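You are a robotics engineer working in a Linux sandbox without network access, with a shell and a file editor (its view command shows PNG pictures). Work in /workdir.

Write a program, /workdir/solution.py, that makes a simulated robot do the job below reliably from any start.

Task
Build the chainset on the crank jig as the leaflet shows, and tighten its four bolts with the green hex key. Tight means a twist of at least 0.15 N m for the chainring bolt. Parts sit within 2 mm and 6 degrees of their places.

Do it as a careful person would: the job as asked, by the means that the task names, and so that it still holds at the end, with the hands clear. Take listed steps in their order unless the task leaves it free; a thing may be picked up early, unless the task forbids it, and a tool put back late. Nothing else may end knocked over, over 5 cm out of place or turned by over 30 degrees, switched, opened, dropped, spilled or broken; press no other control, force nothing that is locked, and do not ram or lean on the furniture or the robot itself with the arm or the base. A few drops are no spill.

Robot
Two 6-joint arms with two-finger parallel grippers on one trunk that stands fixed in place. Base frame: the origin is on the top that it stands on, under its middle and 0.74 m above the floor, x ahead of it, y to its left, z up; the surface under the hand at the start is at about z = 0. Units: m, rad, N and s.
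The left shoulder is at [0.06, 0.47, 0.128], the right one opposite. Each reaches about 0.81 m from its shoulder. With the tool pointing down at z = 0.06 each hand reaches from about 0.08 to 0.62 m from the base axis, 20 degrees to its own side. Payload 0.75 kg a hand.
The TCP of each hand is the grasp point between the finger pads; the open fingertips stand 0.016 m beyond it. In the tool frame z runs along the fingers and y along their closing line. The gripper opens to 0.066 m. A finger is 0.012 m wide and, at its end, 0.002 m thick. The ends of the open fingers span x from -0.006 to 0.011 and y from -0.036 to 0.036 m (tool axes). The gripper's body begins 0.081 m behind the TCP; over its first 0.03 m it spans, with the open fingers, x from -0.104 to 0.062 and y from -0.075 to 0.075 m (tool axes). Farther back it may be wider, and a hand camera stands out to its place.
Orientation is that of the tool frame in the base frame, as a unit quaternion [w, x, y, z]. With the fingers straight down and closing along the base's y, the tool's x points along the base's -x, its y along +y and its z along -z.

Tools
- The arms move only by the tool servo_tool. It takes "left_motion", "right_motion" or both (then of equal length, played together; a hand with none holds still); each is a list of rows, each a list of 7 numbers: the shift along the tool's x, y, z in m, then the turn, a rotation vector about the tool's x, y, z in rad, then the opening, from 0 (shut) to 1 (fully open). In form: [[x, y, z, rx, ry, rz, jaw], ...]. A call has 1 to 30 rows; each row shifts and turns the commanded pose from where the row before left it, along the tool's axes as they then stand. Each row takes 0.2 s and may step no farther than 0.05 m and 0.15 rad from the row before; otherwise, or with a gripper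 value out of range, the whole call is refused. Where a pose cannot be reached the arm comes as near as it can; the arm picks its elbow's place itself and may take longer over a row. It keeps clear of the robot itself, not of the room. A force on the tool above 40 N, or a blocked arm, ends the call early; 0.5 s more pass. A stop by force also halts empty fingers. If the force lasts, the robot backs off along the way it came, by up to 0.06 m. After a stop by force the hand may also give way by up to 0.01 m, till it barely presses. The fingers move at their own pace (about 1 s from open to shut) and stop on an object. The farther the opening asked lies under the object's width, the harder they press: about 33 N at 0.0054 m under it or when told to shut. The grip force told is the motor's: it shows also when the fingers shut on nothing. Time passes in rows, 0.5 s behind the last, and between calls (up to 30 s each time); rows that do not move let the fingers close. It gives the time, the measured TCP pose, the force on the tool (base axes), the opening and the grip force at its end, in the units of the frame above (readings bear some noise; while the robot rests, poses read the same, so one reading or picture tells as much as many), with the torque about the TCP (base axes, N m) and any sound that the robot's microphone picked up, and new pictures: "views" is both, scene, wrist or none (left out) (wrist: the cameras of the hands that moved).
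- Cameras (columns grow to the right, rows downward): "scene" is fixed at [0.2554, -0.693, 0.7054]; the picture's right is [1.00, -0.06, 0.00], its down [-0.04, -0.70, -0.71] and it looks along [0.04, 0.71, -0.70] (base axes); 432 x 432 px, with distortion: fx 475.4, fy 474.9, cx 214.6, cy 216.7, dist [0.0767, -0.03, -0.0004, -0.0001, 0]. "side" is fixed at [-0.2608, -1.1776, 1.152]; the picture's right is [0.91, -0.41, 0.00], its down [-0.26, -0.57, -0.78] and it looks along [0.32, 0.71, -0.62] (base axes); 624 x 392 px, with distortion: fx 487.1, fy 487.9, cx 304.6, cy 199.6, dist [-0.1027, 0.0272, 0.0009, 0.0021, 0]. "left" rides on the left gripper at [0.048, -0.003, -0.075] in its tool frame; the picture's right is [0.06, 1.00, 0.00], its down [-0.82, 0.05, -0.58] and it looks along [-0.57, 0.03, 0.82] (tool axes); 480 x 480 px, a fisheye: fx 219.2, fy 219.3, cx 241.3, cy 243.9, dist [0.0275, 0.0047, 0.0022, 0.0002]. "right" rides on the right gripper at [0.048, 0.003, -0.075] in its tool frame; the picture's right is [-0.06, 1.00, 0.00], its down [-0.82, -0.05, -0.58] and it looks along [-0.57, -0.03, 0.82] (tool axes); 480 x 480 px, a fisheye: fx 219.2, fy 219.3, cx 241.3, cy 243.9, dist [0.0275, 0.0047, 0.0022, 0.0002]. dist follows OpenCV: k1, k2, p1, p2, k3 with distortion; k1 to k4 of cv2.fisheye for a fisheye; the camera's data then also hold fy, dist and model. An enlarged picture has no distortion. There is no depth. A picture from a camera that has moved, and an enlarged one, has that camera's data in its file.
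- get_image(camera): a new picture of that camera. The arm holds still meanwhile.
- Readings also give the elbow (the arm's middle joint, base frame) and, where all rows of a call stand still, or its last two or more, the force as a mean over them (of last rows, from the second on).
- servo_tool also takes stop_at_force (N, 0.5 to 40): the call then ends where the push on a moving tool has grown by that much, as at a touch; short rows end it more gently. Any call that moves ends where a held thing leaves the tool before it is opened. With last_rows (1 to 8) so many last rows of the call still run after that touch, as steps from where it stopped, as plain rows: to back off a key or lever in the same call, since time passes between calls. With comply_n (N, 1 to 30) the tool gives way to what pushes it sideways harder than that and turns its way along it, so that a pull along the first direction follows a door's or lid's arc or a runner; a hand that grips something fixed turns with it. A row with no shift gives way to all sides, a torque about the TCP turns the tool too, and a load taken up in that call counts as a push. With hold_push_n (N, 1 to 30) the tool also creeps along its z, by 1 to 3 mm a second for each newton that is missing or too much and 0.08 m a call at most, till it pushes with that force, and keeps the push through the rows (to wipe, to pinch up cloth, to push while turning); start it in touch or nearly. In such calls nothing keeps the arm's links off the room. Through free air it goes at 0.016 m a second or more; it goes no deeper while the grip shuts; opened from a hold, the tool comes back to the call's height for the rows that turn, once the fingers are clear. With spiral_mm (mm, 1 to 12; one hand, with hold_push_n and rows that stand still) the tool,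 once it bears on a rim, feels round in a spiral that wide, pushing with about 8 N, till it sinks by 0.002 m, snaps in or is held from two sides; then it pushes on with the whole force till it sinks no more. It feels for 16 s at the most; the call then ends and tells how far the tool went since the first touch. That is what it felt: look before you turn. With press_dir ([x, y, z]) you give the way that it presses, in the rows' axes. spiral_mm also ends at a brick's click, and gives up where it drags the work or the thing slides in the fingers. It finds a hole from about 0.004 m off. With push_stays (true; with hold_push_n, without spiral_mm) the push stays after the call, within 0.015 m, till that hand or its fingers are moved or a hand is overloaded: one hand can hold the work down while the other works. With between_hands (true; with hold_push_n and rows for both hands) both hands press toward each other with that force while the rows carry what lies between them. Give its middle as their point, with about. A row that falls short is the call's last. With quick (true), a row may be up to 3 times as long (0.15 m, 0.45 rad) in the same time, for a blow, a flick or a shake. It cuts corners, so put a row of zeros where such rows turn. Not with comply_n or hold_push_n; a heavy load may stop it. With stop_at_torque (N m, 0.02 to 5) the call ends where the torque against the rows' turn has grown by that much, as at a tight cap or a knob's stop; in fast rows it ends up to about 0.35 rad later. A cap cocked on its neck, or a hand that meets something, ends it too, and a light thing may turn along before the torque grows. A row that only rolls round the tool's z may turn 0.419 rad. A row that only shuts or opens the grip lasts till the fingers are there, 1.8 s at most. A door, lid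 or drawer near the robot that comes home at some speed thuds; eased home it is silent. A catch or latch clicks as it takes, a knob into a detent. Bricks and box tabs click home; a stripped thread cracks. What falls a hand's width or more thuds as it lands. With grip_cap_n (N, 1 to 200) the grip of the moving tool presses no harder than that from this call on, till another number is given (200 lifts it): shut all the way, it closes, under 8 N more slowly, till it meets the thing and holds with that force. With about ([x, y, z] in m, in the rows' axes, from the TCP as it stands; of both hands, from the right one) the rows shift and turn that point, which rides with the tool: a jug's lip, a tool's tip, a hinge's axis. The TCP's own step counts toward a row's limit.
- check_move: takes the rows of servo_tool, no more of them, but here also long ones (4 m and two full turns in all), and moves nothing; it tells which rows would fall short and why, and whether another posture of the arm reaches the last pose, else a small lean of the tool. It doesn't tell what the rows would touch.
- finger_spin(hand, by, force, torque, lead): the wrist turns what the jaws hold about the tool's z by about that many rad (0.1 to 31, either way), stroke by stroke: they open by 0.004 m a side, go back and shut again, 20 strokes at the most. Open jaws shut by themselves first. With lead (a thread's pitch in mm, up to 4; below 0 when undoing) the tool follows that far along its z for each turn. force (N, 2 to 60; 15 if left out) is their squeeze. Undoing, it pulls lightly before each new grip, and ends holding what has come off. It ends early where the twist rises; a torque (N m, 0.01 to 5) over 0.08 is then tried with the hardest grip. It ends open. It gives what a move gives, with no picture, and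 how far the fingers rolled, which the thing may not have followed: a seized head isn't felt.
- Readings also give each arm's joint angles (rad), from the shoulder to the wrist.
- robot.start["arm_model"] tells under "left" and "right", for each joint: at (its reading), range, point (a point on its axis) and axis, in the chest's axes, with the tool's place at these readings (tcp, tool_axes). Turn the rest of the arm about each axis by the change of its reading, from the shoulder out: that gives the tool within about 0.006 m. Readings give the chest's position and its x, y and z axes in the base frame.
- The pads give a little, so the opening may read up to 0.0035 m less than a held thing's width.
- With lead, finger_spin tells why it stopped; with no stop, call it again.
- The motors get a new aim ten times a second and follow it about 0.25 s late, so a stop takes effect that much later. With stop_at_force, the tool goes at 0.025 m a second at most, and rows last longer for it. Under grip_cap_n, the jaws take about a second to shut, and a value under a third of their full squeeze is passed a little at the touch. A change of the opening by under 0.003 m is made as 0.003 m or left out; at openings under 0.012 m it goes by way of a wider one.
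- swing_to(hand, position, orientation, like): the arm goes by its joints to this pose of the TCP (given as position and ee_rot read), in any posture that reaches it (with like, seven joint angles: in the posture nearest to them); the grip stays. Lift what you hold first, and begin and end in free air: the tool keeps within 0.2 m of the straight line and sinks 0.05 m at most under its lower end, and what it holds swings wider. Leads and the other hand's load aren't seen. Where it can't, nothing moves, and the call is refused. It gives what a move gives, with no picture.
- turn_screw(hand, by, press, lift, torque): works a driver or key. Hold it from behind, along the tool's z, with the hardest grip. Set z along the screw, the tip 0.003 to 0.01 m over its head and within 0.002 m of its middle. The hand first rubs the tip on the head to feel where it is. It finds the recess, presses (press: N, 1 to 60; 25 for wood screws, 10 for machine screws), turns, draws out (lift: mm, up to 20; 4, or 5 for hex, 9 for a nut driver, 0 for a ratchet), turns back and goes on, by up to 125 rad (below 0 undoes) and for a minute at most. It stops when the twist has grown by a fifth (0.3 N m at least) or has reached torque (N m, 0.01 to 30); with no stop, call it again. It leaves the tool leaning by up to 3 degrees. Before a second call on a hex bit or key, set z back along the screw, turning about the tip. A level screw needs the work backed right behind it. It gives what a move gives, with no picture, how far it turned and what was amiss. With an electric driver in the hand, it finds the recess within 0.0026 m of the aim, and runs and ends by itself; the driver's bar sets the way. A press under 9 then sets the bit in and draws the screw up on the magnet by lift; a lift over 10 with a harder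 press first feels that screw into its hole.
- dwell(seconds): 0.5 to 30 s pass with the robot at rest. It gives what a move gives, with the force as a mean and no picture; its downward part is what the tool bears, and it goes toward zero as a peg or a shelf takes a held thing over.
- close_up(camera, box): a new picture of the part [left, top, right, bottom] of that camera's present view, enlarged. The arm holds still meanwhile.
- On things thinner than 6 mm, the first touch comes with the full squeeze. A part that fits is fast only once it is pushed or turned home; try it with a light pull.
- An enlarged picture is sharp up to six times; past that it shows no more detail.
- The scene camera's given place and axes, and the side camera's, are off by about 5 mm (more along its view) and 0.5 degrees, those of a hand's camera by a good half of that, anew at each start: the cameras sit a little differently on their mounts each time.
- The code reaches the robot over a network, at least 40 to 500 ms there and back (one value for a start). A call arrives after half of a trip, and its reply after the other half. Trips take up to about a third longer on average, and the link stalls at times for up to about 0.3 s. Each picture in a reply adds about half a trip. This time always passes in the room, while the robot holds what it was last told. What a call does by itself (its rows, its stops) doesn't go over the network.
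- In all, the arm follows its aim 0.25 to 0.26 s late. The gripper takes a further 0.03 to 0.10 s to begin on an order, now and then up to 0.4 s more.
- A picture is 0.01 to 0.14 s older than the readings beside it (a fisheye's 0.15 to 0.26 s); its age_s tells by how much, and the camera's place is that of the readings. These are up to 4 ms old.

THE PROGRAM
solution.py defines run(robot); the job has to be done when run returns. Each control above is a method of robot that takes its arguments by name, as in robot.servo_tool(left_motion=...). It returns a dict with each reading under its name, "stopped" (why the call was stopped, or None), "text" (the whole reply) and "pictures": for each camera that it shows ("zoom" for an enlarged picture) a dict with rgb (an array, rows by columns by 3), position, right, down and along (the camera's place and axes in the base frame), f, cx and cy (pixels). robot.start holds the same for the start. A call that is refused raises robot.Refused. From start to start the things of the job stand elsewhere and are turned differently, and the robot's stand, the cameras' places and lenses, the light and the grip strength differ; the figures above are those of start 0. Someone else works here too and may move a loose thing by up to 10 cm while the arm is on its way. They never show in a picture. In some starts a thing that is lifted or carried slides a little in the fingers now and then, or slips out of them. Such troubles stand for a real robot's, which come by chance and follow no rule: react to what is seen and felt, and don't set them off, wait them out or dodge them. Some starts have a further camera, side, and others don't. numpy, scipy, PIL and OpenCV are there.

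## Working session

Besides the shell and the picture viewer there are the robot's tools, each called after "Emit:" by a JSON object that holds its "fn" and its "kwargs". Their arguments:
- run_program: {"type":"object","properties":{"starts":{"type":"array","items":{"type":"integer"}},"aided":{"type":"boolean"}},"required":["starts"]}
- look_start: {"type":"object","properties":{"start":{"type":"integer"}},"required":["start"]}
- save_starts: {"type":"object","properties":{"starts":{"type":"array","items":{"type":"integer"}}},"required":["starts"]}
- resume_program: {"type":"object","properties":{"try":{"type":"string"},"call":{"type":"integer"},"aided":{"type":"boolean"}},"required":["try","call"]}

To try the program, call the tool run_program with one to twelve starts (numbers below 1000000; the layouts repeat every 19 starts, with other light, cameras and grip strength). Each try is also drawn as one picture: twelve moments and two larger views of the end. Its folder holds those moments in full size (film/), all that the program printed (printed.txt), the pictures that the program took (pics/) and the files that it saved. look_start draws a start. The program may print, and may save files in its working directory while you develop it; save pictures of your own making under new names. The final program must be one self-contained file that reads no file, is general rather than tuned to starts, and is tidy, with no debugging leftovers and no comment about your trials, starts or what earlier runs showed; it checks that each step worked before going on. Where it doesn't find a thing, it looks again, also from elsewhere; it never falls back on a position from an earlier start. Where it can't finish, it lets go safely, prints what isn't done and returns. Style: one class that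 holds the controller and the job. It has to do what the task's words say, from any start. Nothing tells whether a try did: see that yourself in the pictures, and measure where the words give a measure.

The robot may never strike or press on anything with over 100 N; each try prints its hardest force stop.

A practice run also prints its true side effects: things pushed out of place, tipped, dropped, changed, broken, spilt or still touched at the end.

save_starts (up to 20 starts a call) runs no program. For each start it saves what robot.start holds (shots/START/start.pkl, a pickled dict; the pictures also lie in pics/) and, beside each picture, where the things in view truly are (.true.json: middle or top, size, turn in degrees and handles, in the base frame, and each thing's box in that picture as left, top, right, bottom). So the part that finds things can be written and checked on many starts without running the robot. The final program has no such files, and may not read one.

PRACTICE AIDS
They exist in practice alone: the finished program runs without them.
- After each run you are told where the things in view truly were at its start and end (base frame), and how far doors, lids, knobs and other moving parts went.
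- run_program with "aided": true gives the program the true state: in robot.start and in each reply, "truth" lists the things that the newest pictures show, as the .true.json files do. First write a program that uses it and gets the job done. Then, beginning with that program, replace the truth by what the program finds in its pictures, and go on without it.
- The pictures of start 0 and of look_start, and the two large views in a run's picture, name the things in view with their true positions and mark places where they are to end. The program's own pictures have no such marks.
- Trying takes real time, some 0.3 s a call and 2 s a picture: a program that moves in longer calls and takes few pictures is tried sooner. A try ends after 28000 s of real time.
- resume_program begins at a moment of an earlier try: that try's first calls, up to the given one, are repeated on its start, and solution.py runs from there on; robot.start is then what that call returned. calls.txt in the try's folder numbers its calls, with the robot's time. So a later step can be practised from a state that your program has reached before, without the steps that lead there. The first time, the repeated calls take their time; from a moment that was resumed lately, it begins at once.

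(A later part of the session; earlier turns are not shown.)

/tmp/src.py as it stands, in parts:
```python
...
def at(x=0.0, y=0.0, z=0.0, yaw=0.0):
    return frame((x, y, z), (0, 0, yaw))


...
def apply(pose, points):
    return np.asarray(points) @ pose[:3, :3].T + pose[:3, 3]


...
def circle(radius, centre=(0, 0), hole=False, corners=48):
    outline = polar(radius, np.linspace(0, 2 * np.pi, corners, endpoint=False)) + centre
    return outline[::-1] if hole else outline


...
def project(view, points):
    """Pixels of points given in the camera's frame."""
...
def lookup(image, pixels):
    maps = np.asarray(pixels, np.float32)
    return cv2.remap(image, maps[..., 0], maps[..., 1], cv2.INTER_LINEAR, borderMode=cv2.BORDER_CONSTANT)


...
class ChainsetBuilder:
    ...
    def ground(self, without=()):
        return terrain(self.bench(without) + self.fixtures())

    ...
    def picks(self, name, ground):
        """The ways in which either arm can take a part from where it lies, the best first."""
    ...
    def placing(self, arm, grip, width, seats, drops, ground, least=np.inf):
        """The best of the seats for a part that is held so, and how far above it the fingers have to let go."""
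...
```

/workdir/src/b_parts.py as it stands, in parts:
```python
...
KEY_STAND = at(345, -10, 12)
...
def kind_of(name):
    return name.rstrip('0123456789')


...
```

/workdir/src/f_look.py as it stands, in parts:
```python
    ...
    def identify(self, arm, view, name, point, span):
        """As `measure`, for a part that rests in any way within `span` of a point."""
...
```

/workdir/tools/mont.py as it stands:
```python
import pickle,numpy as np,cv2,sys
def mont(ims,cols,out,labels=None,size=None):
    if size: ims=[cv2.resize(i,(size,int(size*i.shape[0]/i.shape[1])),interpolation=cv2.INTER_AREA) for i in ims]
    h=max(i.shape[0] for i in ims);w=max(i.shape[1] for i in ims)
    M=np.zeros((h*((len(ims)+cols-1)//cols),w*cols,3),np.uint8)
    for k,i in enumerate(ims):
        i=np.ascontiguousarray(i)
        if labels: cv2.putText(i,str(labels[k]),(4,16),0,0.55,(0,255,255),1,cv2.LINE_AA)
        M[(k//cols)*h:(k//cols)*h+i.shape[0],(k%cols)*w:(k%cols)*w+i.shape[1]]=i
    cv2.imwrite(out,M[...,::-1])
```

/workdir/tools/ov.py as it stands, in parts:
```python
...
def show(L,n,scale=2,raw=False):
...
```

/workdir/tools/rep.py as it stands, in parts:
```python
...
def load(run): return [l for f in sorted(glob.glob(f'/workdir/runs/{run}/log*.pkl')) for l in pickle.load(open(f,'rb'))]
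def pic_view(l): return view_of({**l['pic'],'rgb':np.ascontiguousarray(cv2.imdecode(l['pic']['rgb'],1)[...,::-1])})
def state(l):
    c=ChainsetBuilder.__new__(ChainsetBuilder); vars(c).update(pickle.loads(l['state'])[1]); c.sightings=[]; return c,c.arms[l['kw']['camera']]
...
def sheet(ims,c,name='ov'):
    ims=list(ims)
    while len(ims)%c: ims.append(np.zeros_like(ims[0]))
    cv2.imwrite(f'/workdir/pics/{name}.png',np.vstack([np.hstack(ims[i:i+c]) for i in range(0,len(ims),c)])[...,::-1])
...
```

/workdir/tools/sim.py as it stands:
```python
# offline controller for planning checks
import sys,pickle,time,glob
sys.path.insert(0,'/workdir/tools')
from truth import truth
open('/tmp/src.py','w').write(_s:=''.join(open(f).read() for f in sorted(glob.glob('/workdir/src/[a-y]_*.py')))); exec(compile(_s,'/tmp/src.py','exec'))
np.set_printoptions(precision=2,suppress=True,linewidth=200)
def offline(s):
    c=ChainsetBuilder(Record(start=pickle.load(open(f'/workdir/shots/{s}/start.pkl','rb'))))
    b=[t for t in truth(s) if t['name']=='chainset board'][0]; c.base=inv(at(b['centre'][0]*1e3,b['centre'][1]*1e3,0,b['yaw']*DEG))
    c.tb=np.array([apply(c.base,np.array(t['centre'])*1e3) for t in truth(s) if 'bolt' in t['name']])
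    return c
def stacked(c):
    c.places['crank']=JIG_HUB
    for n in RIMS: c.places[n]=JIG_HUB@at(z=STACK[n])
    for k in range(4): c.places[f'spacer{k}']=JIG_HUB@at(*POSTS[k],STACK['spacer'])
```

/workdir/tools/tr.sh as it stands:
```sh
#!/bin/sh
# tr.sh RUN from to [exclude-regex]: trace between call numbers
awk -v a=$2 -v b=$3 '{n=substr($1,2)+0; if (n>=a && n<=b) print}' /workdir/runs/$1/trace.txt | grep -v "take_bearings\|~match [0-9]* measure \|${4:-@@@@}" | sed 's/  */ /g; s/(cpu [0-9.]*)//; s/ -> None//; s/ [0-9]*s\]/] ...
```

Emit:
{"fn": "run_program", "kwargs": {"starts": [0,1,2,3,4,5,6,7,8,9,10,11], "aided": true}}

```text
start 0: the program ran to its end; ended at 316 s after 162 calls; force stops 0; side effects: none; picture: runs/033_start0/film.png
truly, at the start (base frame, m): crank arm middle [0.458, 0.05, 0.037], turned -84.0 degrees; chain guard middle [0.402, 0.306, 0.028], turned -84.0 degrees; big chainring middle [0.457, -0.181, 0.026], turned -84.0 degrees; small chainring middle [0.241, 0.249, 0.026], turned -84.0 degrees; chainring spacer middle [0.318, -0.165, 0.023], turned -84.0 degrees; chainring spacer middle [0.322, -0.201, 0.023], turned -84.0 degrees; chainring spacer middle [0.325, -0.236, 0.023], turned -84.0 degrees; chainring spacer middle [0.329, -0.272, 0.023], turned -84.0 degrees; chainring bolt middle [0.212, -0.196, 0.006], turned -174.0 degrees; chainring bolt middle [0.4, -0.004, 0.018], turned 112.0 degrees; chainring bolt middle [0.285, -0.167, 0.018], turned 81.0 degrees; chainring bolt middle [0.413, -0.339, 0.006], turned -126.0 degrees; chainset board middle [0.359, 0.036, 0.024], turned -84.0 degrees; crank jig middle [0.289, -0.012, 0.032], turned -84.0 degrees; hex key middle [0.385, -0.309, 0.064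], turned 6.0 degrees; chainset leaflet middle [0.642, 0.051, 0.133], turned -83.0 degrees
truly, at the end (base frame, m): crank arm middle [0.288, -0.008, 0.055], turned -84.0 degrees; chain guard middle [0.28, 0.063, 0.058], turned -174.0 degrees; big chainring middle [0.457, -0.18, 0.026], turned -84.0 degrees; small chainring middle [0.241, 0.249, 0.026], turned -84.0 degrees; chainring spacer middle [0.318, -0.165, 0.023], turned -84.0 degrees; chainring spacer middle [0.322, -0.201, 0.023], turned -84.0 degrees; chainring spacer middle [0.325, -0.236, 0.023], turned -84.0 degrees; chainring spacer middle [0.329, -0.272, 0.023], turned -84.0 degrees; chainring bolt middle [0.212, -0.196, 0.006], turned -174.0 degrees; chainring bolt middle [0.4, -0.003, 0.018], turned 112.0 degrees; chainring bolt middle [0.285, -0.167, 0.018], turned 81.0 degrees; chainring bolt middle [0.413, -0.339, 0.006], turned -126.0 degrees; hex key middle [0.385, -0.309, 0.064], turned 6.0 degrees; scrap tray middle [0.522, -0.661, 0.013], turned -84.0 degrees; chainset board middle [0.359, 0.036, 0.024], turned -84.0 degrees; chainset leaflet middle [0.642, 0.051, 0.133], turned -83.0 degrees
{'crank': 0.45, 'guard': 0.3}
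The chainset is built and its four bolts are tight.
real 584 cpu 80 mishaps 2

start 1: the program ran to its end; ended at 386 s after 177 calls; force stops 0; side effects: none; picture: runs/033_start1/film.png
truly, at the start (base frame, m): crank arm middle [0.453, 0.006, 0.037], turned -87.0 degrees; chain guard middle [0.411, 0.265, 0.028], turned -87.0 degrees; big chainring middle [0.439, -0.224, 0.026], turned -87.0 degrees; small chainring middle [0.247, 0.217, 0.026], turned -87.0 degrees; chainring spacer middle [0.3, -0.201, 0.023], turned -87.0 degrees; chainring spacer middle [0.302, -0.237, 0.023], turned -87.0 degrees; chainring spacer middle [0.304, -0.273, 0.023], turned -87.0 degrees; chainring spacer middle [0.305, -0.309, 0.023], turned -87.0 degrees; chainring bolt middle [0.23, 0.125, 0.018], turned -72.0 degrees; chainring bolt middle [0.375, -0.018, 0.018], turned -64.0 degrees; chainring bolt middle [0.214, -0.334, 0.018], turned -1.0 degrees; chainring bolt middle [0.202, -0.133, 0.018], turned -47.0 degrees; hex key middle [0.359, -0.348, 0.064], turned 3.0 degrees; crank jig middle [0.28, -0.046, 0.032], turned -87.0 degrees; chainset board middle [0.353, -0.003, 0.024], turned -87.0 degrees; chainset leaflet middle [0.631, 0.006, 0.133], turned -88.0 degrees
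truly, at the end (base frame, m): crank arm middle [0.28, -0.042, 0.055], turned -87.0 degrees; chain guard middle [0.276, 0.029, 0.058], turned -88.0 degrees; big chainring middle [0.277, 0.028, 0.063], turned -88.0 degrees; small chainring middle [0.247, 0.217, 0.026], turned -87.0 degrees; chainring spacer middle [0.3, -0.201, 0.023], turned -87.0 degrees; chainring spacer middle [0.302, -0.237, 0.023], turned -87.0 degrees; chainring spacer middle [0.304, -0.273, 0.023], turned -87.0 degrees; chainring spacer middle [0.305, -0.309, 0.023], turned -87.0 degrees; chainring bolt middle [0.23, 0.125, 0.018], turned -72.0 degrees; chainring bolt middle [0.404, -0.118, 0.018], turned -50.0 degrees; chainring bolt middle [0.214, -0.334, 0.018], turned -1.0 degrees; chainring bolt middle [0.202, -0.133, 0.018], turned -47.0 degrees; hex key middle [0.359, -0.348, 0.064], turned 3.0 degrees; scrap tray middle [0.476, -0.708, 0.013], turned -87.0 degrees; crank jig middle [0.28, -0.046, 0.032], turned -87.0 degrees
{'crank': 0.8, 'big': 0.25}
The chainset is built and its four bolts are tight.
real 591 cpu 96 mishaps 2

start 2: the program ran to its end; ended at 496 s after 272 calls; force stops 0; side effects: none; picture: runs/033_start2/film.png
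truly, at the start (base frame, m): crank arm middle [0.414, -0.035, 0.037], turned -96.0 degrees; chain guard middle [0.409, 0.228, 0.028], turned -96.0 degrees; big chainring middle [0.367, -0.261, 0.026], turned -96.0 degrees; small chainring middle [0.24, 0.204, 0.026], turned -96.0 degrees; chainring spacer middle [0.234, -0.217, 0.023], turned -96.0 degrees; chainring spacer middle [0.23, -0.253, 0.023], turned -96.0 degrees; chainring spacer middle [0.227, -0.289, 0.023], turned -96.0 degrees; chainring spacer middle [0.223, -0.325, 0.023], turned -96.0 degrees; chainring bolt middle [0.107, -0.266, 0.006], turned 172.0 degrees; chainring bolt middle [0.338, -0.146, 0.018], turned 64.0 degrees; chainring bolt middle [0.164, -0.349, 0.018], turned 155.0 degrees; chainring bolt middle [0.122, -0.158, 0.006], turned -151.0 degrees; chainset board middle [0.314, -0.029, 0.024], turned -96.0 degrees; crank jig middle [0.236, -0.062, 0.032], turned -96.0 degrees; hex key middle [0.271, -0.372, 0.064], turned -6.0 degrees; chainset leaflet middle [0.593, -0.056, 0.133], turned -96.0 degrees
truly, at the end (base frame, m): crank arm middle [0.236, -0.058, 0.055], turned -96.0 degrees; chain guard middle [0.242, 0.013, 0.058], turned -96.0 degrees; big chainring middle [0.243, 0.013, 0.063], turned -96.0 degrees; small chainring middle [0.242, 0.013, 0.071], turned -96.0 degrees; chainring spacer middle [0.272, 0.037, 0.067], turned 30.0 degrees; chainring spacer middle [0.218, 0.042, 0.067], turned -165.0 degrees; chainring spacer middle [0.267, -0.016, 0.067], turned -12.0 degrees; chainring spacer middle [0.213, -0.012, 0.067], turned -134.0 degrees; chainring bolt middle [0.107, -0.266, 0.006], turned 172.0 degrees; chainring bolt middle [0.338, -0.146, 0.018], turned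 64.0 degrees; chainring bolt middle [0.164, -0.349, 0.018], turned 155.0 degrees; chainring bolt middle [0.122, -0.158, 0.006], turned -151.0 degrees; hex key middle [0.271, -0.372, 0.064], turned -6.0 degrees; scrap tray middle [0.335, -0.745, 0.013], turned -96.0 degrees; crank jig middle [0.236, -0.062, 0.032], turned -96.0 degrees; chainset board middle [0.314, -0.029, 0.024], turned -96.0 degrees
{'guard': 0.55, 'small': 0.3}
The chainset is built and its four bolts are tight.
real 761 cpu 76 mishaps 2

start 3: the program ran to its end; ended at 253 s after 126 calls; force stops 0; side effects: none; picture: runs/033_start3/film.png
truly, at the start (base frame, m): crank arm middle [0.377, 0.013, 0.037], turned -83.0 degrees; chain guard middle [0.316, 0.269, 0.028], turned -83.0 degrees; big chainring middle [0.379, -0.217, 0.026], turned -83.0 degrees; small chainring middle [0.156, 0.209, 0.026], turned -83.0 degrees; chainring spacer middle [0.24, -0.204, 0.023], turned -83.0 degrees; chainring spacer middle [0.244, -0.239, 0.023], turned -83.0 degrees; chainring spacer middle [0.248, -0.275, 0.023], turned -83.0 degrees; chainring spacer middle [0.252, -0.311, 0.023], turned -83.0 degrees; chainring bolt middle [0.392, -0.329, 0.018], turned 52.0 degrees; chainring bolt middle [0.14, -0.081, 0.018], turned 15.0 degrees; chainring bolt middle [0.211, -0.228, 0.018], turned 75.0 degrees; chainring bolt middle [0.206, -0.358, 0.018], turned 132.0 degrees; chainset board middle [0.278, -0.003, 0.024], turned -83.0 degrees; hex key middle [0.309, -0.346, 0.064], turned 7.0 degrees; chainset leaflet middle [0.56, -0.005, 0.133], turned -84.0 degrees; crank jig middle [0.208, -0.051, 0.032], turned -83.0 degrees
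truly, at the end (base frame, m): crank arm middle [0.208, -0.047, 0.055], turned -83.0 degrees; chain guard middle [0.2, 0.023, 0.058], turned -83.0 degrees; big chainring middle [0.379, -0.217, 0.026], turned -83.0 degrees; small chainring middle [0.156, 0.209, 0.026], turned -83.0 degrees; chainring spacer middle [0.24, -0.204, 0.023], turned -83.0 degrees; chainring spacer middle [0.244, -0.239, 0.023], turned -83.0 degrees; chainring spacer middle [0.248, -0.275, 0.023], turned -83.0 degrees; chainring spacer middle [0.252, -0.311, 0.023], turned -83.0 degrees; chainring bolt middle [0.392, -0.329, 0.018], turned 52.0 degrees; chainring bolt middle [0.14, -0.081, 0.018], turned 15.0 degrees; chainring bolt middle [0.211, -0.228, 0.018], turned 75.0 degrees; chainring bolt middle [0.206, -0.358, 0.018], turned 132.0 degrees; hex key middle [0.309, -0.346, 0.064], turned 7.0 degrees; scrap tray middle [0.452, -0.697, 0.013], turned -83.0 degrees; crank jig middle [0.208, -0.051, 0.032], turned -83.0 degrees; chainset leaflet middle [0.56, -0.005, 0.133], turned -84.0 degrees
{'guard': 0.8}
The chainset is built and its four bolts are tight.
real 464 cpu 62 mishaps 1

start 4: the program ran to its end; ended at 290 s after 135 calls; force stops 0; side effects: none; picture: runs/033_start4/film.png
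truly, at the start (base frame, m): crank arm middle [0.454, -0.022, 0.037], turned -95.0 degrees; chain guard middle [0.445, 0.241, 0.028], turned -95.0 degrees; big chainring middle [0.411, -0.248, 0.026], turned -95.0 degrees; small chainring middle [0.276, 0.214, 0.026], turned -95.0 degrees; chainring spacer middle [0.276, -0.207, 0.023], turned -95.0 degrees; chainring spacer middle [0.274, -0.243, 0.023], turned -95.0 degrees; chainring spacer middle [0.271, -0.279, 0.023], turned -95.0 degrees; chainring spacer middle [0.268, -0.315, 0.023], turned -95.0 degrees; chainring bolt middle [0.183, -0.237, 0.018], turned 174.0 degrees; chainring bolt middle [0.276, -0.401, 0.007], turned -52.0 degrees; chainring bolt middle [0.234, -0.325, 0.018], turned 87.0 degrees; chainring bolt middle [0.323, -0.402, 0.007], turned 63.0 degrees; hex key middle [0.316, -0.361, 0.064], turned -5.0 degrees; crank jig middle [0.276, -0.052, 0.032], turned -95.0 degrees; chainset board middle [0.354, -0.018, 0.024], turned -95.0 degrees; chainset leaflet middle [0.636, -0.034, 0.133], turned -93.0 degrees
truly, at the end (base frame, m): crank arm middle [0.276, -0.048, 0.055], turned -95.0 degrees; chain guard middle [0.282, 0.023, 0.058], turned -95.0 degrees; big chainring middle [0.282, 0.024, 0.063], turned 175.0 degrees; small chainring middle [0.276, 0.214, 0.026], turned -95.0 degrees; chainring spacer middle [0.276, -0.207, 0.023], turned -95.0 degrees; chainring spacer middle [0.274, -0.243, 0.023], turned -95.0 degrees; chainring spacer middle [0.271, -0.279, 0.023], turned -95.0 degrees; chainring spacer middle [0.268, -0.315, 0.023], turned -95.0 degrees; chainring bolt middle [0.183, -0.237, 0.018], turned 174.0 degrees; chainring bolt middle [0.276, -0.401, 0.007], turned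 -52.0 degrees; chainring bolt middle [0.234, -0.325, 0.018], turned 87.0 degrees; chainring bolt middle [0.323, -0.402, 0.007], turned 63.0 degrees; hex key middle [0.316, -0.361, 0.064], turned -5.0 degrees; scrap tray middle [0.387, -0.733, 0.013], turned -95.0 degrees; crank jig middle [0.276, -0.052, 0.032], turned -95.0 degrees; chainset board middle [0.354, -0.018, 0.024], turned -95.0 degrees
{'big': 0.45}
The chainset is built and its four bolts are tight.
real 451 cpu 55 mishaps 1

start 5: the program ran to its end; ended at 342 s after 176 calls; force stops 0; side effects: none; picture: runs/033_start5/film.png
truly, at the start (base frame, m): crank arm middle [0.418, 0.04, 0.037], turned -95.0 degrees; chain guard middle [0.41, 0.303, 0.028], turned -95.0 degrees; big chainring middle [0.374, -0.186, 0.026], turned -95.0 degrees; small chainring middle [0.241, 0.277, 0.026], turned -95.0 degrees; chainring spacer middle [0.24, -0.145, 0.023], turned -95.0 degrees; chainring spacer middle [0.237, -0.181, 0.023], turned -95.0 degrees; chainring spacer middle [0.234, -0.217, 0.023], turned -95.0 degrees; chainring spacer middle [0.231, -0.252, 0.023], turned -95.0 degrees; chainring bolt middle [0.252, 0.153, 0.018], turned 175.0 degrees; chainring bolt middle [0.279, -0.199, 0.018], turned 22.0 degrees; chainring bolt middle [0.152, -0.266, 0.018], turned 56.0 degrees; chainring bolt middle [0.261, -0.255, 0.018], turned -36.0 degrees; hex key middle [0.279, -0.299, 0.064], turned -5.0 degrees; chainset board middle [0.318, 0.044, 0.024], turned -95.0 degrees; crank jig middle [0.24, 0.011, 0.032], turned -95.0 degrees; chainset leaflet middle [0.599, 0.016, 0.133], turned -95.0 degrees
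truly, at the end (base frame, m): crank arm middle [0.24, 0.014, 0.055], turned -95.0 degrees; chain guard middle [0.245, 0.085, 0.058], turned -95.0 degrees; big chainring middle [0.246, 0.085, 0.063], turned -94.0 degrees; small chainring middle [0.241, 0.277, 0.026], turned -95.0 degrees; chainring spacer middle [0.24, -0.145, 0.023], turned -95.0 degrees; chainring spacer middle [0.237, -0.181, 0.023], turned -95.0 degrees; chainring spacer middle [0.234, -0.217, 0.023], turned -95.0 degrees; chainring spacer middle [0.231, -0.252, 0.023], turned -95.0 degrees; chainring bolt middle [0.355, 0.144, 0.018], turned 37.0 degrees; chainring bolt middle [0.279, -0.198, 0.018], turned 22.0 degrees; chainring bolt middle [0.152, -0.266, 0.018], turned 56.0 degrees; chainring bolt middle [0.261, -0.255, 0.018], turned -36.0 degrees; hex key middle [0.279, -0.299, 0.064], turned -5.0 degrees; scrap tray middle [0.348, -0.671, 0.013], turned -95.0 degrees; chainset board middle [0.318, 0.044, 0.024], turned -95.0 degrees; rusty bearing middle [0.324, -0.774, 0.024], turned 85.0 degrees
{'big': 0.75}
The chainset is built and its four bolts are tight.
real 562 cpu 91 mishaps 1

start 6: the program ran to its end; ended at 498 s after 273 calls; force stops 0; side effects: none; picture: runs/033_start6/film.png
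truly, at the start (base frame, m): crank arm middle [0.462, 0.057, 0.037], turned -84.0 degrees; chain guard middle [0.406, 0.314, 0.028], turned -84.0 degrees; big chainring middle [0.461, -0.173, 0.026], turned -84.0 degrees; small chainring middle [0.245, 0.257, 0.026], turned -84.0 degrees; chainring spacer middle [0.322, -0.157, 0.023], turned -84.0 degrees; chainring spacer middle [0.326, -0.193, 0.023], turned -84.0 degrees; chainring spacer middle [0.329, -0.229, 0.023], turned -84.0 degrees; chainring spacer middle [0.333, -0.265, 0.023], turned -84.0 degrees; chainring bolt middle [0.461, -0.069, 0.018], turned -173.0 degrees; chainring bolt middle [0.216, -0.051, 0.018], turned -135.0 degrees; chainring bolt middle [0.38, -0.342, 0.007], turned 169.0 degrees; chainring bolt middle [0.313, -0.296, 0.018], turned 80.0 degrees; hex key middle [0.389, -0.301, 0.064], turned 6.0 degrees; crank jig middle [0.293, -0.004, 0.032], turned -84.0 degrees; chainset board middle [0.363, 0.043, 0.024], turned -84.0 degrees; chainset leaflet middle [0.642, 0.072, 0.133], turned -84.0 degrees
truly, at the end (base frame, m): crank arm middle [0.292, 0.0, 0.055], turned -84.0 degrees; chain guard middle [0.285, 0.071, 0.058], turned -84.0 degrees; big chainring middle [0.284, 0.07, 0.063], turned -84.0 degrees; small chainring middle [0.285, 0.071, 0.071], turned -84.0 degrees; chainring spacer middle [0.309, 0.1, 0.067], turned 161.0 degrees; chainring spacer middle [0.255, 0.094, 0.067], turned 173.0 degrees; chainring spacer middle [0.314, 0.047, 0.067], turned -162.0 degrees; chainring spacer middle [0.261, 0.041, 0.067], turned 17.0 degrees; chainring bolt middle [0.461, -0.069, 0.018], turned -173.0 degrees; chainring bolt middle [0.216, -0.051, 0.018], turned -135.0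 degrees; chainring bolt middle [0.38, -0.342, 0.007], turned 169.0 degrees; chainring bolt middle [0.313, -0.296, 0.018], turned 80.0 degrees; hex key middle [0.389, -0.301, 0.064], turned 6.0 degrees; scrap tray middle [0.526, -0.654, 0.013], turned -84.0 degrees; chainset board middle [0.363, 0.043, 0.024], turned -84.0 degrees; chainset leaflet middle [0.642, 0.072, 0.133], turned -84.0 degrees
{'small': 0.55}
The chainset is built and its four bolts are tight.
real 819 cpu 84 mishaps 1

start 7: the program ran to its end; ended at 570 s after 309 calls; force stops 0; side effects: none; picture: runs/033_start7/film.png
truly, at the start (base frame, m): crank arm middle [0.48, -0.009, 0.037], turned -96.0 degrees; chain guard middle [0.479, 0.254, 0.028], turned -96.0 degrees; big chainring middle [0.429, -0.234, 0.026], turned -96.0 degrees; small chainring middle [0.31, 0.233, 0.026], turned -96.0 degrees; chainring spacer middle [0.296, -0.188, 0.023], turned -96.0 degrees; chainring spacer middle [0.292, -0.224, 0.023], turned -96.0 degrees; chainring spacer middle [0.288, -0.26, 0.023], turned -96.0 degrees; chainring spacer middle [0.284, -0.296, 0.023], turned -96.0 degrees; chainring bolt middle [0.388, -0.097, 0.018], turned -151.0 degrees; chainring bolt middle [0.212, -0.09, 0.018], turned 95.0 degrees; chainring bolt middle [0.314, -0.379, 0.006], turned -171.0 degrees; chainring bolt middle [0.372, -0.013, 0.018], turned -161.0 degrees; hex key middle [0.331, -0.343, 0.064], turned -6.0 degrees; crank jig middle [0.301, -0.033, 0.032], turned -96.0 degrees; chainset board middle [0.38, -0.002, 0.024], turned -96.0 degrees; chainset leaflet middle [0.66, -0.036, 0.133], turned -96.0 degrees
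truly, at the end (base frame, m): crank arm middle [0.301, -0.029, 0.055], turned -97.0 degrees; chain guard middle [0.309, 0.041, 0.058], turned -97.0 degrees; big chainring middle [0.309, 0.041, 0.063], turned -97.0 degrees; small chainring middle [0.309, 0.041, 0.071], turned -97.0 degrees; chainring spacer middle [0.339, 0.065, 0.067], turned 50.0 degrees; chainring spacer middle [0.286, 0.071, 0.067], turned 35.0 degrees; chainring spacer middle [0.333, 0.011, 0.067], turned 5.0 degrees; chainring spacer middle [0.28, 0.018, 0.067], turned 4.0 degrees; chainring bolt middle [0.388, -0.097, 0.018], turned -151.0 degrees; chainring bolt middle [0.212, -0.09, 0.018], turned 95.0 degrees; chainring bolt middle [0.314, -0.379, 0.006], turned -171.0 degrees; chainring bolt middle [0.367, -0.141, 0.018], turned 76.0 degrees; hex key middle [0.331, -0.343, 0.064], turned -6.0 degrees; scrap tray middle [0.389, -0.717, 0.013], turned -96.0 degrees; crank jig middle [0.301, -0.033, 0.032], turned -96.0 degrees
{'small': 0.8}
The chainset is built and its four bolts are tight.
real 887 cpu 87 mishaps 1

start 8: the program ran to its end; ended at 681 s after 325 calls; force stops 0; side effects: none; picture: runs/033_start8/film.png
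truly, at the start (base frame, m): crank arm middle [0.431, 0.018, 0.037], turned -91.0 degrees; chain guard middle [0.405, 0.279, 0.028], turned -91.0 degrees; big chainring middle [0.402, -0.211, 0.026], turned -91.0 degrees; small chainring middle [0.239, 0.242, 0.026], turned -91.0 degrees; chainring spacer middle [0.266, -0.178, 0.023], turned -91.0 degrees; chainring spacer middle [0.265, -0.214, 0.023], turned -91.0 degrees; chainring spacer middle [0.264, -0.25, 0.023], turned -91.0 degrees; chainring spacer middle [0.264, -0.286, 0.023], turned -91.0 degrees; chainring bolt middle [0.289, -0.365, 0.007], turned -14.0 degrees; chainring bolt middle [0.211, -0.331, 0.018], turned 136.0 degrees; chainring bolt middle [0.179, -0.074, 0.018], turned 166.0 degrees; chainring bolt middle [0.156, -0.194, 0.007], turned -124.0 degrees; hex key middle [0.315, -0.329, 0.064], turned -1.0 degrees; chainset board middle [0.331, 0.016, 0.024], turned -91.0 degrees; crank jig middle [0.255, -0.023, 0.032], turned -91.0 degrees; chainset leaflet middle [0.608, 0.023, 0.133], turned -90.0 degrees
truly, at the end (base frame, m): crank arm middle [0.255, -0.019, 0.055], turned -91.0 degrees; chain guard middle [0.256, 0.051, 0.058], turned -91.0 degrees; big chainring middle [0.256, 0.051, 0.063], turned -91.0 degrees; small chainring middle [0.239, 0.242, 0.026], turned -91.0 degrees; chainring spacer middle [0.283, 0.078, 0.067], turned 179.0 degrees; chainring spacer middle [0.256, -0.049, 0.053], turned -51.0 degrees; chainring spacer middle [0.264, -0.251, 0.023], turned -91.0 degrees; chainring spacer middle [0.263, -0.287, 0.023], turned -91.0 degrees; chainring bolt middle [0.289, -0.365, 0.007], turned -14.0 degrees; chainring bolt middle [0.211, -0.331, 0.018], turned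 136.0 degrees; chainring bolt middle [0.178, -0.074, 0.018], turned 166.0 degrees; chainring bolt middle [0.156, -0.194, 0.007], turned -124.0 degrees; hex key middle [0.314, -0.329, 0.064], turned -1.0 degrees; scrap tray middle [0.409, -0.696, 0.013], turned -91.0 degrees; chainset board middle [0.33, 0.015, 0.024], turned -91.0 degrees; crank jig middle [0.255, -0.023, 0.032], turned -91.0 degrees
{'spacer0': 0.3, 'spacer1': 0.55, 'spacer2': 0.4}
Gave up, as spacer1 is no longer where it was. Not done: fitting spacer1, fitting spacer2
real 854 cpu 115 mishaps 11

start 9: the program ran to its end; ended at 521 s after 254 calls; force stops 0; side effects: none; picture: runs/033_start9/film.png
truly, at the start (base frame, m): crank arm middle [0.457, 0.134, 0.037], turned -85.0 degrees; chain guard middle [0.403, 0.391, 0.028], turned -85.0 degrees; big chainring middle [0.454, -0.097, 0.026], turned -85.0 degrees; small chainring middle [0.242, 0.335, 0.026], turned -85.0 degrees; chainring spacer middle [0.315, -0.08, 0.023], turned -85.0 degrees; chainring spacer middle [0.318, -0.116, 0.023], turned -85.0 degrees; chainring spacer middle [0.322, -0.151, 0.023], turned -85.0 degrees; chainring spacer middle [0.325, -0.187, 0.023], turned -85.0 degrees; chainring bolt middle [0.398, 0.154, 0.018], turned -99.0 degrees; chainring bolt middle [0.181, 0.147, 0.007], turned -102.0 degrees; chainring bolt middle [0.208, 0.07, 0.018], turned -179.0 degrees; chainring bolt middle [0.204, -0.181, 0.006], turned -162.0 degrees; crank jig middle [0.287, 0.073, 0.032], turned -85.0 degrees; chainset board middle [0.358, 0.12, 0.024], turned -85.0 degrees; hex key middle [0.381, -0.224, 0.064], turned 5.0 degrees; chainset leaflet middle [0.637, 0.222, 0.133], turned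 -84.0 degrees
truly, at the end (base frame, m): crank arm middle [0.287, 0.078, 0.055], turned -84.0 degrees; chain guard middle [0.28, 0.148, 0.058], turned -85.0 degrees; big chainring middle [0.28, 0.149, 0.063], turned -84.0 degrees; small chainring middle [0.242, 0.335, 0.026], turned -85.0 degrees; chainring spacer middle [0.304, 0.178, 0.067], turned 160.0 degrees; chainring spacer middle [0.251, 0.173, 0.067], turned 70.0 degrees; chainring spacer middle [0.309, 0.124, 0.067], turned -129.0 degrees; chainring spacer middle [0.325, -0.187, 0.023], turned -85.0 degrees; chainring bolt middle [0.398, 0.154, 0.018], turned -99.0 degrees; chainring bolt middle [0.181, 0.147, 0.007], turned -102.0 degrees; chainring bolt middle [0.208, 0.07, 0.018], turned -179.0 degrees; chainring bolt middle [0.204, -0.181, 0.006], turned -162.0 degrees; hex key middle [0.381, -0.224, 0.064], turned 5.0 degrees; chainset leaflet middle [0.637, 0.222, 0.133], turned -84.0 degrees; scrap tray middle [0.515, -0.578, 0.013], turned -85.0 degrees; chainset board middle [0.358, 0.12, 0.024], turned -85.0 degrees
{'spacer0': 0.75, 'spacer2': 0.9}
The chainset is built and its four bolts are tight.
real 754 cpu 86 mishaps 2

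start 10: the program ran to its end; ended at 257 s after 114 calls; force stops 0; side effects: none; picture: runs/033_start10/film.png
truly, at the start (base frame, m): crank arm middle [0.401, 0.035, 0.037], turned -93.0 degrees; chain guard middle [0.386, 0.298, 0.028], turned -93.0 degrees; big chainring middle [0.364, -0.192, 0.026], turned -93.0 degrees; small chainring middle [0.218, 0.267, 0.026], turned -93.0 degrees; chainring spacer middle [0.228, -0.154, 0.023], turned -93.0 degrees; chainring spacer middle [0.226, -0.19, 0.023], turned -93.0 degrees; chainring spacer middle [0.224, -0.226, 0.023], turned -93.0 degrees; chainring spacer middle [0.222, -0.262, 0.023], turned -93.0 degrees; chainring bolt middle [0.114, -0.337, 0.007], turned 72.0 degrees; chainring bolt middle [0.043, -0.32, 0.006], turned -129.0 degrees; chainring bolt middle [0.297, -0.085, 0.018], turned 102.0 degrees; chainring bolt middle [0.298, -0.048, 0.018], turned 131.0 degrees; hex key middle [0.272, -0.307, 0.064], turned -3.0 degrees; crank jig middle [0.224, 0.001, 0.032], turned -93.0 degrees; chainset board middle [0.301, 0.037, 0.024], turned -93.0 degrees; chainset leaflet middle [0.58, -0.017, 0.133], turned -94.0 degrees
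truly, at the end (base frame, m): crank arm middle [0.401, 0.035, 0.037], turned -93.0 degrees; chain guard middle [0.386, 0.298, 0.028], turned -93.0 degrees; big chainring middle [0.364, -0.192, 0.026], turned -93.0 degrees; small chainring middle [0.218, 0.267, 0.026], turned -93.0 degrees; chainring spacer middle [0.228, -0.154, 0.023], turned -93.0 degrees; chainring spacer middle [0.226, -0.19, 0.023], turned -93.0 degrees; chainring spacer middle [0.224, -0.226, 0.023], turned -93.0 degrees; chainring spacer middle [0.222, -0.262, 0.023], turned -93.0 degrees; chainring bolt middle [0.114, -0.337, 0.007], turned 72.0 degrees; chainring bolt middle [0.043, -0.32, 0.006], turned -129.0 degrees; chainring bolt middle [0.297, -0.085, 0.018], turned 102.0 degrees; chainring bolt middle [0.298, -0.048, 0.018], turned 131.0 degrees; scrap tray middle [0.352, -0.677, 0.013], turned -93.0 degrees; chainset board middle [0.301, 0.037, 0.024], turned -93.0 degrees; rusty bearing middle [0.331, -0.781, 0.024], turned 87.0 degrees
{'key': ('right', 0.5)}
Gave up, as no hand can take key where it lies. Not done: key, putting the key back
real 440 cpu 93 mishaps 5

start 11: the program ran to its end; ended at 250 s after 120 calls; force stops 0; side effects: none; picture: runs/033_start11/film.png
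truly, at the start (base frame, m): crank arm middle [0.442, 0.006, 0.037], turned -94.0 degrees; chain guard middle [0.429, 0.269, 0.028], turned -94.0 degrees; big chainring middle [0.403, -0.221, 0.026], turned -94.0 degrees; small chainring middle [0.26, 0.239, 0.026], turned -94.0 degrees; chainring spacer middle [0.268, -0.182, 0.023], turned -94.0 degrees; chainring spacer middle [0.266, -0.218, 0.023], turned -94.0 degrees; chainring spacer middle [0.263, -0.254, 0.023], turned -94.0 degrees; chainring spacer middle [0.261, -0.29, 0.023], turned -94.0 degrees; chainring bolt middle [0.194, -0.077, 0.018], turned 168.0 degrees; chainring bolt middle [0.387, 0.055, 0.018], turned 78.0 degrees; chainring bolt middle [0.174, -0.201, 0.018], turned 123.0 degrees; chainring bolt middle [0.403, -0.324, 0.018], turned 131.0 degrees; hex key middle [0.31, -0.335, 0.064], turned -4.0 degrees; crank jig middle [0.265, -0.027, 0.032], turned -94.0 degrees; chainset board middle [0.342, 0.009, 0.024], turned -94.0 degrees; chainset leaflet middle [0.619, 0.006, 0.133], turned -92.0 degrees
truly, at the end (base frame, m): crank arm middle [0.442, 0.006, 0.037], turned -94.0 degrees; chain guard middle [0.429, 0.269, 0.028], turned -94.0 degrees; big chainring middle [0.403, -0.221, 0.026], turned -94.0 degrees; small chainring middle [0.26, 0.239, 0.026], turned -94.0 degrees; chainring spacer middle [0.268, -0.182, 0.023], turned -94.0 degrees; chainring spacer middle [0.266, -0.218, 0.023], turned -94.0 degrees; chainring spacer middle [0.263, -0.254, 0.023], turned -94.0 degrees; chainring spacer middle [0.261, -0.29, 0.023], turned -94.0 degrees; chainring bolt middle [0.194, -0.077, 0.018], turned 168.0 degrees; chainring bolt middle [0.387, 0.055, 0.018], turned 78.0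 degrees; chainring bolt middle [0.174, -0.201, 0.018], turned 123.0 degrees; chainring bolt middle [0.403, -0.324, 0.018], turned 131.0 degrees; hex key middle [0.323, 0.131, 0.02], turned 24.0 degrees; scrap tray middle [0.387, -0.706, 0.013], turned -94.0 degrees; chainset board middle [0.342, 0.009, 0.024], turned -94.0 degrees; crank jig middle [0.265, -0.027, 0.032], turned -94.0 degrees
{'key': ('left', 0.5)}
Gave up, as no hand can take key where it lies. Not done: key, putting the key back
real 411 cpu 77 mishaps 4
```

```bash
cd /workdir; export OMP_NUM_THREADS=1; for r in 8 10 11; do n=$(grep DROPPED runs/033_start$r/trace.txt | tail -1 | sed 's/^\[//; s/ .*//'); echo == $r; tools/tr.sh 033_start$r $n $((n+45)) '~match\|measure \|travel\|recover\|jaw\| 0\.[012][0-9])' | cut -c1-150 | head -20; done
```

```text
== 8
[186] DROPPED spacer1 <65.9 -70.2 88.3 y-91 t9.1>
[186] MISHAP dropped in approach
[190] >search (spacer1)
[191] hover [ 56. -72. 50.] 280 0 -> right 
[193] identify right pic193 spacer1 [-69.62 86.5 17. ] 10 -> (<-78.0 76.9 19.1 y83 t62.2> 0.40) 
[195] identify right pic195 spacer1 [ 170.32 -116.64 17. ] 10 -> (<171.5 -126.0 19.5 y-0 t64.7> 0.74) 
[196] identify right pic196 spacer1 [-82.87 104.16 17. ] 10 -> (<-90.2 87.2 19.9 y39 t91.8> 0.30) 
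[197] identify right pic197 spacer1 [214.48 -57.76 17. ] 10 -> (<225.6 -62.2 11.9 y-1 t1.6> 0.32) 
[198] hover [ 173.72 -125.97 20.6 ] 190 0 -> right 
[199] identify right pic199 spacer1 [ 173.72 -125.97 20.6 ] 12 -> (<175.8 -122.8 31.9 y-0 t87.6> 0.85) 
[199] =search True
[199] plan spacer1 ((<-61.9 -101.9 64.0 y0 t0.0> 0) ..36) 7 -> pick(left spacer1 cost 1.31 w16 gap5.0 tool<170.5 -122.8 43.9 y-0 t160.0>) 
[199] >take spacer1 pick(left spacer1 cost 1.31 w16 gap5.0 tool<170.5 -122.8 43.9 y-0 t160.0>)
[207] settle left True 1 [ 1.22 0.33 10.18]
[209] sink left 2 [ 0.79 0.3 -0.94] F (0.70 -1.80 -2.00)
[210] MISHAP the fingers missed spacer1 in take
[214] plan spacer1 ((<-61.9 -101.9 64.0 y0 t0.0> 0) ..36) 7 -> pick(left spacer1 cost 1.95 w16 gap5.0 tool<171.6 -122.7 45.3 y180 t135.0>) 
[214] >take spacer1 pick(left spacer1 cost 1.95 w16 gap5.0 tool<171.6 -122.7 45.3 y180 t135.0>)
[217] MISHAP spacer1 is no longer where it was in take
[220] >search (spacer1)
== 10
[75] DROPPED key <167.6 132.7 173.7 y-4 t10.8>
[75] MISHAP dropped in hand_over
[79] >search (key)
[80] hover [160. 80. 27.] 280 0 -> right 
[81] identify right pic81 key [160. 80. 27.] 150 -> (<66.4 -13.2 58.8 y180 t89.1> 0.71) 
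[83] hover [ 6.38 -12.9 59.8 ] 240 0 -> left 
[84] identify left pic84 key [ 6.38 -12.9 59.8 ] 50 -> (<49.2 -22.4 91.7 y179 t98.3> 0.42) 
[84] =search True
[84] plan key ((<345.0 -10.0 12.0 y0 t0.0> 0)) 
[84] >take key None
[84] MISHAP no hand can take key where it lies in take
[87] >search (key)
[88] hover [ -8. -24. 12.] 280 0 -> left 
[89] identify left pic89 key [ -8. -24. 12.] 150 -> (<29.6 -117.4 28.7 y178 t90.1> 0.51) 
[90] hover [ -30.39 -114.88 28.6 ] 240 0 -> left 
[91] identify left pic91 key [ -30.39 -114.88 28.6 ] 50 -> (<43.2 -49.9 91.6 y-180 t92.3> 0.34) 
[92] hover [-112. 0. 12.] 280 1 -> left 
[93] identify left pic93 key [-112. 0. 12.] 150 -> (<-70.5 196.1 -1.7 y-171 t76.5> 0.56) 
[94] hover [-128.08 186.9 12.33] 240 1 -> left 
[95] identify left pic95 key [-128.08 186.9 12.33] 50 -> (<-77.1 193.6 -0.9 y-176 t89.7> 0.48) 
== 11
[90] DROPPED key <-68.8 -13.2 106.3 y43 t0.4>
[94] >search (key)
[95] hover [-64. -16. 12.] 280 0 -> left 
[96] identify left pic96 key [-64. -16. 12.] 150 -> (<-75.1 -3.6 23.3 y-153 t91.8> 0.66) 
[97] hover [-128.44 -30.94 21.44] 240 0 -> left 
[98] identify left pic98 key [-128.44 -30.94 21.44] 50 -> (<-75.1 -3.2 16.6 y-153 t84.9> 0.65) 
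[98] =search True
[98] plan key ((<345.0 -10.0 12.0 y0 t0.0> 0)) 
[98] >take key None
[98] MISHAP no hand can take key where it lies in take
[101] >search (key)
[102] hover [-128. -32. 12.] 280 0 -> left 
[103] identify left pic103 key [-128. -32. 12.] 150 -> (<-75.2 -3.4 17.6 y-153 t83.7> 0.62) 
[104] hover [-128.37 -30.45 24.2 ] 240 0 -> left 
[105] identify left pic105 key [-128.37 -30.45 24.2 ] 50 -> (<-75.1 -3.1 16.3 y-153 t84.8> 0.65) 
[105] =search True
[105] plan key ((<345.0 -10.0 12.0 y0 t0.0> 0)) 
[105] >take key None
[105] MISHAP no hand can take key where it lies in take
[108] >search (key)
```

```bash
cd /workdir; export OMP_NUM_THREADS=1; cat > /tmp/v1.py <<'EOF'
import sys; sys.argv=['x']; __name__='x'
exec(open('/workdir/tools/ov.py').read())
ims=[]
for run,ns in (('033_start8',(192,195,199)),('033_start10',(81,95)),('033_start11',(98,))):
    L=load(run)
    for n in ns: ims.append(cv2.resize(show(L,n,1,n in (192,81,195)),(400,400)))
sheet(ims,3)
EOF
python3 /tmp/v1.py; cat src/d_arm.py | sed -n '/^LEANS/,/^$/p'; grep -n "def hand_pose" -A6 src/*.py
```

```text
LEANS = {**dict.fromkeys(LARGE, {0: 0, 15: 0.4, -15: 0.4, 25: 0.6, 35: 0.9, -30: 0.9}),
         'spacer': {30: 0, 35: 0.1, 38: 0.2, 20: 0.25, 10: 0.5, 0: 0.75, -45: 1, -55: 1, 50: 1.2},
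         'bolt': {0: 0, 15: 0.1, -15: 0.1, 30: 0.2, -45: 0.2, -38: 0.3, -30: 0.5, 37: 0.5, 45: 1, 54: 1}}

src/d_arm.py:88:def hand_pose(point, heading, lean=0.0):
src/d_arm.py-89-    """Tool pose at a point: its camera faces along `heading`, and its wrist leans that way by `lean`."""
src/d_arm.py-90-    return at(*point, heading) @ frame(turn=(0, np.pi + lean, 0))
src/d_arm.py-91-
src/d_arm.py-92-
src/d_arm.py-93-def adjoint(pose):
src/d_arm.py-94-    """Carries a small shift and turn out of a frame that has this pose."""
```

View /workdir/pics/ov.png

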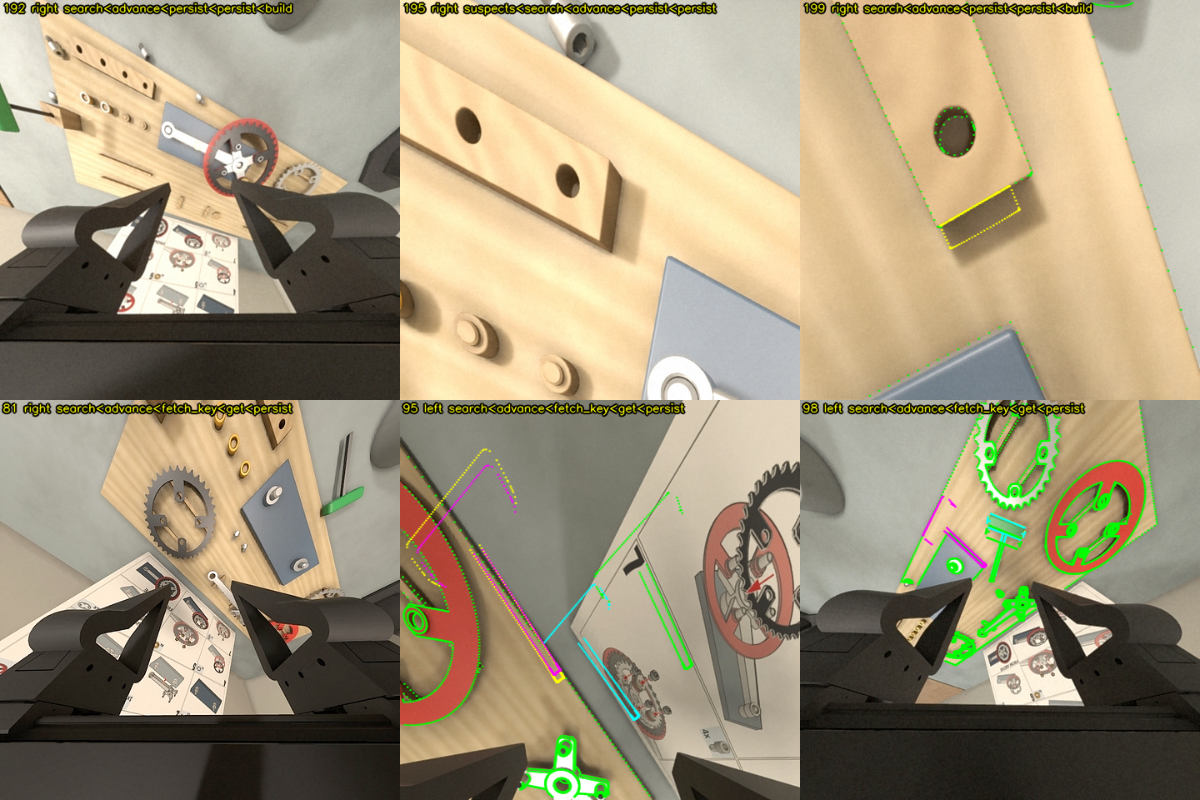

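```bash
cd /workdir; export OMP_NUM_THREADS=1; cat > /tmp/k5.py <<'EOF'
exec(open('/workdir/tools/rep.py').read())
L=load('033_start11'); l=[l for l in L if l['kind']=='close_up' and l['n']==105][0]; c,arm=state(l)
pose,s=c.identify(arm,pic_view(l),'key',np.array([-128.37,-30.45,24.2]),50); print(pose,s); c.places['key']=pose
g=c.ground(['key']); P=c.picks('key',g); print(len(P),[(p.arm.side[0],p.number,round(p.cost,1),round(c.placing(p.arm,p.grip,p.width,[(KEY_STAND,0),(KEY_STAND@at(yaw=np.pi),0)],[0],g).cost,1)) for p in P if p.gap==5])
for run in ('032_start10','032_start14','032_start43','032_start49','032_start50','032_start51','032_start55','032_start58','032_start59','032_start60','032_start63','032_start66','033_start8'):
    L=pickle.load(open(f'/workdir/runs/{run}/log00.pkl','rb'))+(pickle.load(open(f'/workdir/runs/{run}/log02.pkl','rb')) if run[2]=='2' else []); pics={l['n']:l for l in L if 'pic' in l}; out=[]; ko=[]
    for m in L:
        if m['kind']=='match' and m['by'].startswith('measure<') and m['n'] in pics and kind_of(m['pieces'][0][0]) in ('spacer','key'):
            v=pic_view(pics[m['n']]); pose=m['m']['motion']@m['pieces'][0][1]; n=m['pieces'][0][0]
            if n=='key':
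                col=np.log(lookup(v.rgb,project(v,apply(pose,[[(0,y,93) for y in range(-25,26,5)]])))[0]+12.); ko.append(np.percentile(col@(-.5,1,-.5),70))
            elif 'seat' not in m['by']:
                col=np.log(lookup(v.rgb,project(v,apply(pose,[[(*p,z) for p in circle(7) for z in (1,4)]])))[0]+12.); bg=np.median(np.log(v.rgb+12.).reshape(-1,3),0)
                out.append('%.2f/%.2f'%(np.percentile(col@(1,0,-1),70),bg@(1,0,-1)))
    print(run,*out[:12],'key',np.round(ko,2))
EOF
python3 /tmp/k5.py
```

```text
[[ -0.05   0.46  -0.89 -75.11]
 [ -0.1   -0.89  -0.46  -2.75]
 [ -0.99   0.06   0.09  16.29]
 [  0.     0.     0.     1.  ]] 0.6520562476749772
24 [('l', 11, np.float64(0.6), inf), ('l', 12, np.float64(0.7), inf), ('l', 18, np.float64(0.7), inf), ('l', 13, np.float64(0.8), inf), ('l', 17, np.float64(0.9), inf), ('l', 14, np.float64(0.9), inf), ('l', 19, np.float64(0.9), inf), ('l', 10, np.float64(0.9), inf), ('l', 16, np.float64(1.0), inf), ('l', 15, np.float64(1.0), inf), ('r', 11, np.float64(1.5), inf), ('r', 10, np.float64(1.6), inf)]
032_start10 0.53/0.53 0.37/0.54 0.67/0.53 0.57/0.53 0.74/0.53 0.55/0.53 0.87/0.51 0.68/0.51 key [0.64 0.65 0.73 0.65]
032_start14 0.67/0.41 0.63/0.42 0.80/0.41 0.68/0.42 0.88/0.43 0.78/0.43 key [0.68 0.68 0.72 0.61]
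032_start43 0.66/0.50 0.57/0.51 0.85/0.52 0.65/0.52 0.89/0.52 0.78/0.51 0.84/0.50 0.73/0.50 key [0.64 0.61 0.68 0.62]
032_start49 0.05/0.49 0.05/0.50 0.11/0.49 0.08/0.50 0.19/0.50 0.06/0.51 0.77/0.49 0.67/0.49 key [0.68 0.64 0.72 0.64]
032_start50 0.41/0.49 0.39/0.50 0.89/0.50 0.86/0.50 0.96/0.50 0.90/0.50 1.09/0.48 0.98/0.48 key [0.69 0.67 0.71 0.6 ]
032_start51 0.59/0.49 0.54/0.50 key [0.64 0.59 0.72 0.61]
032_start55 0.38/0.37 0.38/0.37 0.80/0.39 0.70/0.39 0.83/0.38 0.91/0.39 1.03/0.38 0.99/0.37 key [0.7  0.66 0.71 0.61]
032_start58 0.64/0.46 0.56/0.49 0.80/0.47 0.69/0.47 0.35/0.47 0.38/0.49 1.18/0.48 1.16/0.47 key [0.67 0.69 0.66 0.59]
032_start59 0.47/0.46 0.44/0.47 0.79/0.48 0.63/0.48 0.95/0.48 0.87/0.48 1.08/0.46 0.90/0.47 key [0.7  0.68 0.64 0.64]
032_start60 0.89/0.48 0.68/0.47 0.90/0.49 0.74/0.48 0.77/0.49 0.84/0.51 1.16/0.49 1.15/0.49 key [0.72 0.72 0.68 0.59 0.64 0.54]
032_start63 0.93/0.51 0.87/0.51 1.04/0.52 0.87/0.51 0.54/0.52 0.55/0.52 1.20/0.50 1.19/0.49 key [0.66 0.65 0.64 0.56]
032_start66 1.20/0.63 1.16/0.63 1.21/0.63 1.17/0.63 0.89/0.53 0.78/0.53 1.21/0.52 1.19/0.53 key [0.69 0.69 0.64 0.62 0.66 0.62 0.68 0.67]
033_start8 0.34/0.48 0.10/0.49 1.16/0.34 0.47/0.48 0.56/0.50 0.70/0.34 0.56/0.48 0.52/0.40 1.15/0.32 0.66/0.10 0.66/0.08 0.33/0.48 key []
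```

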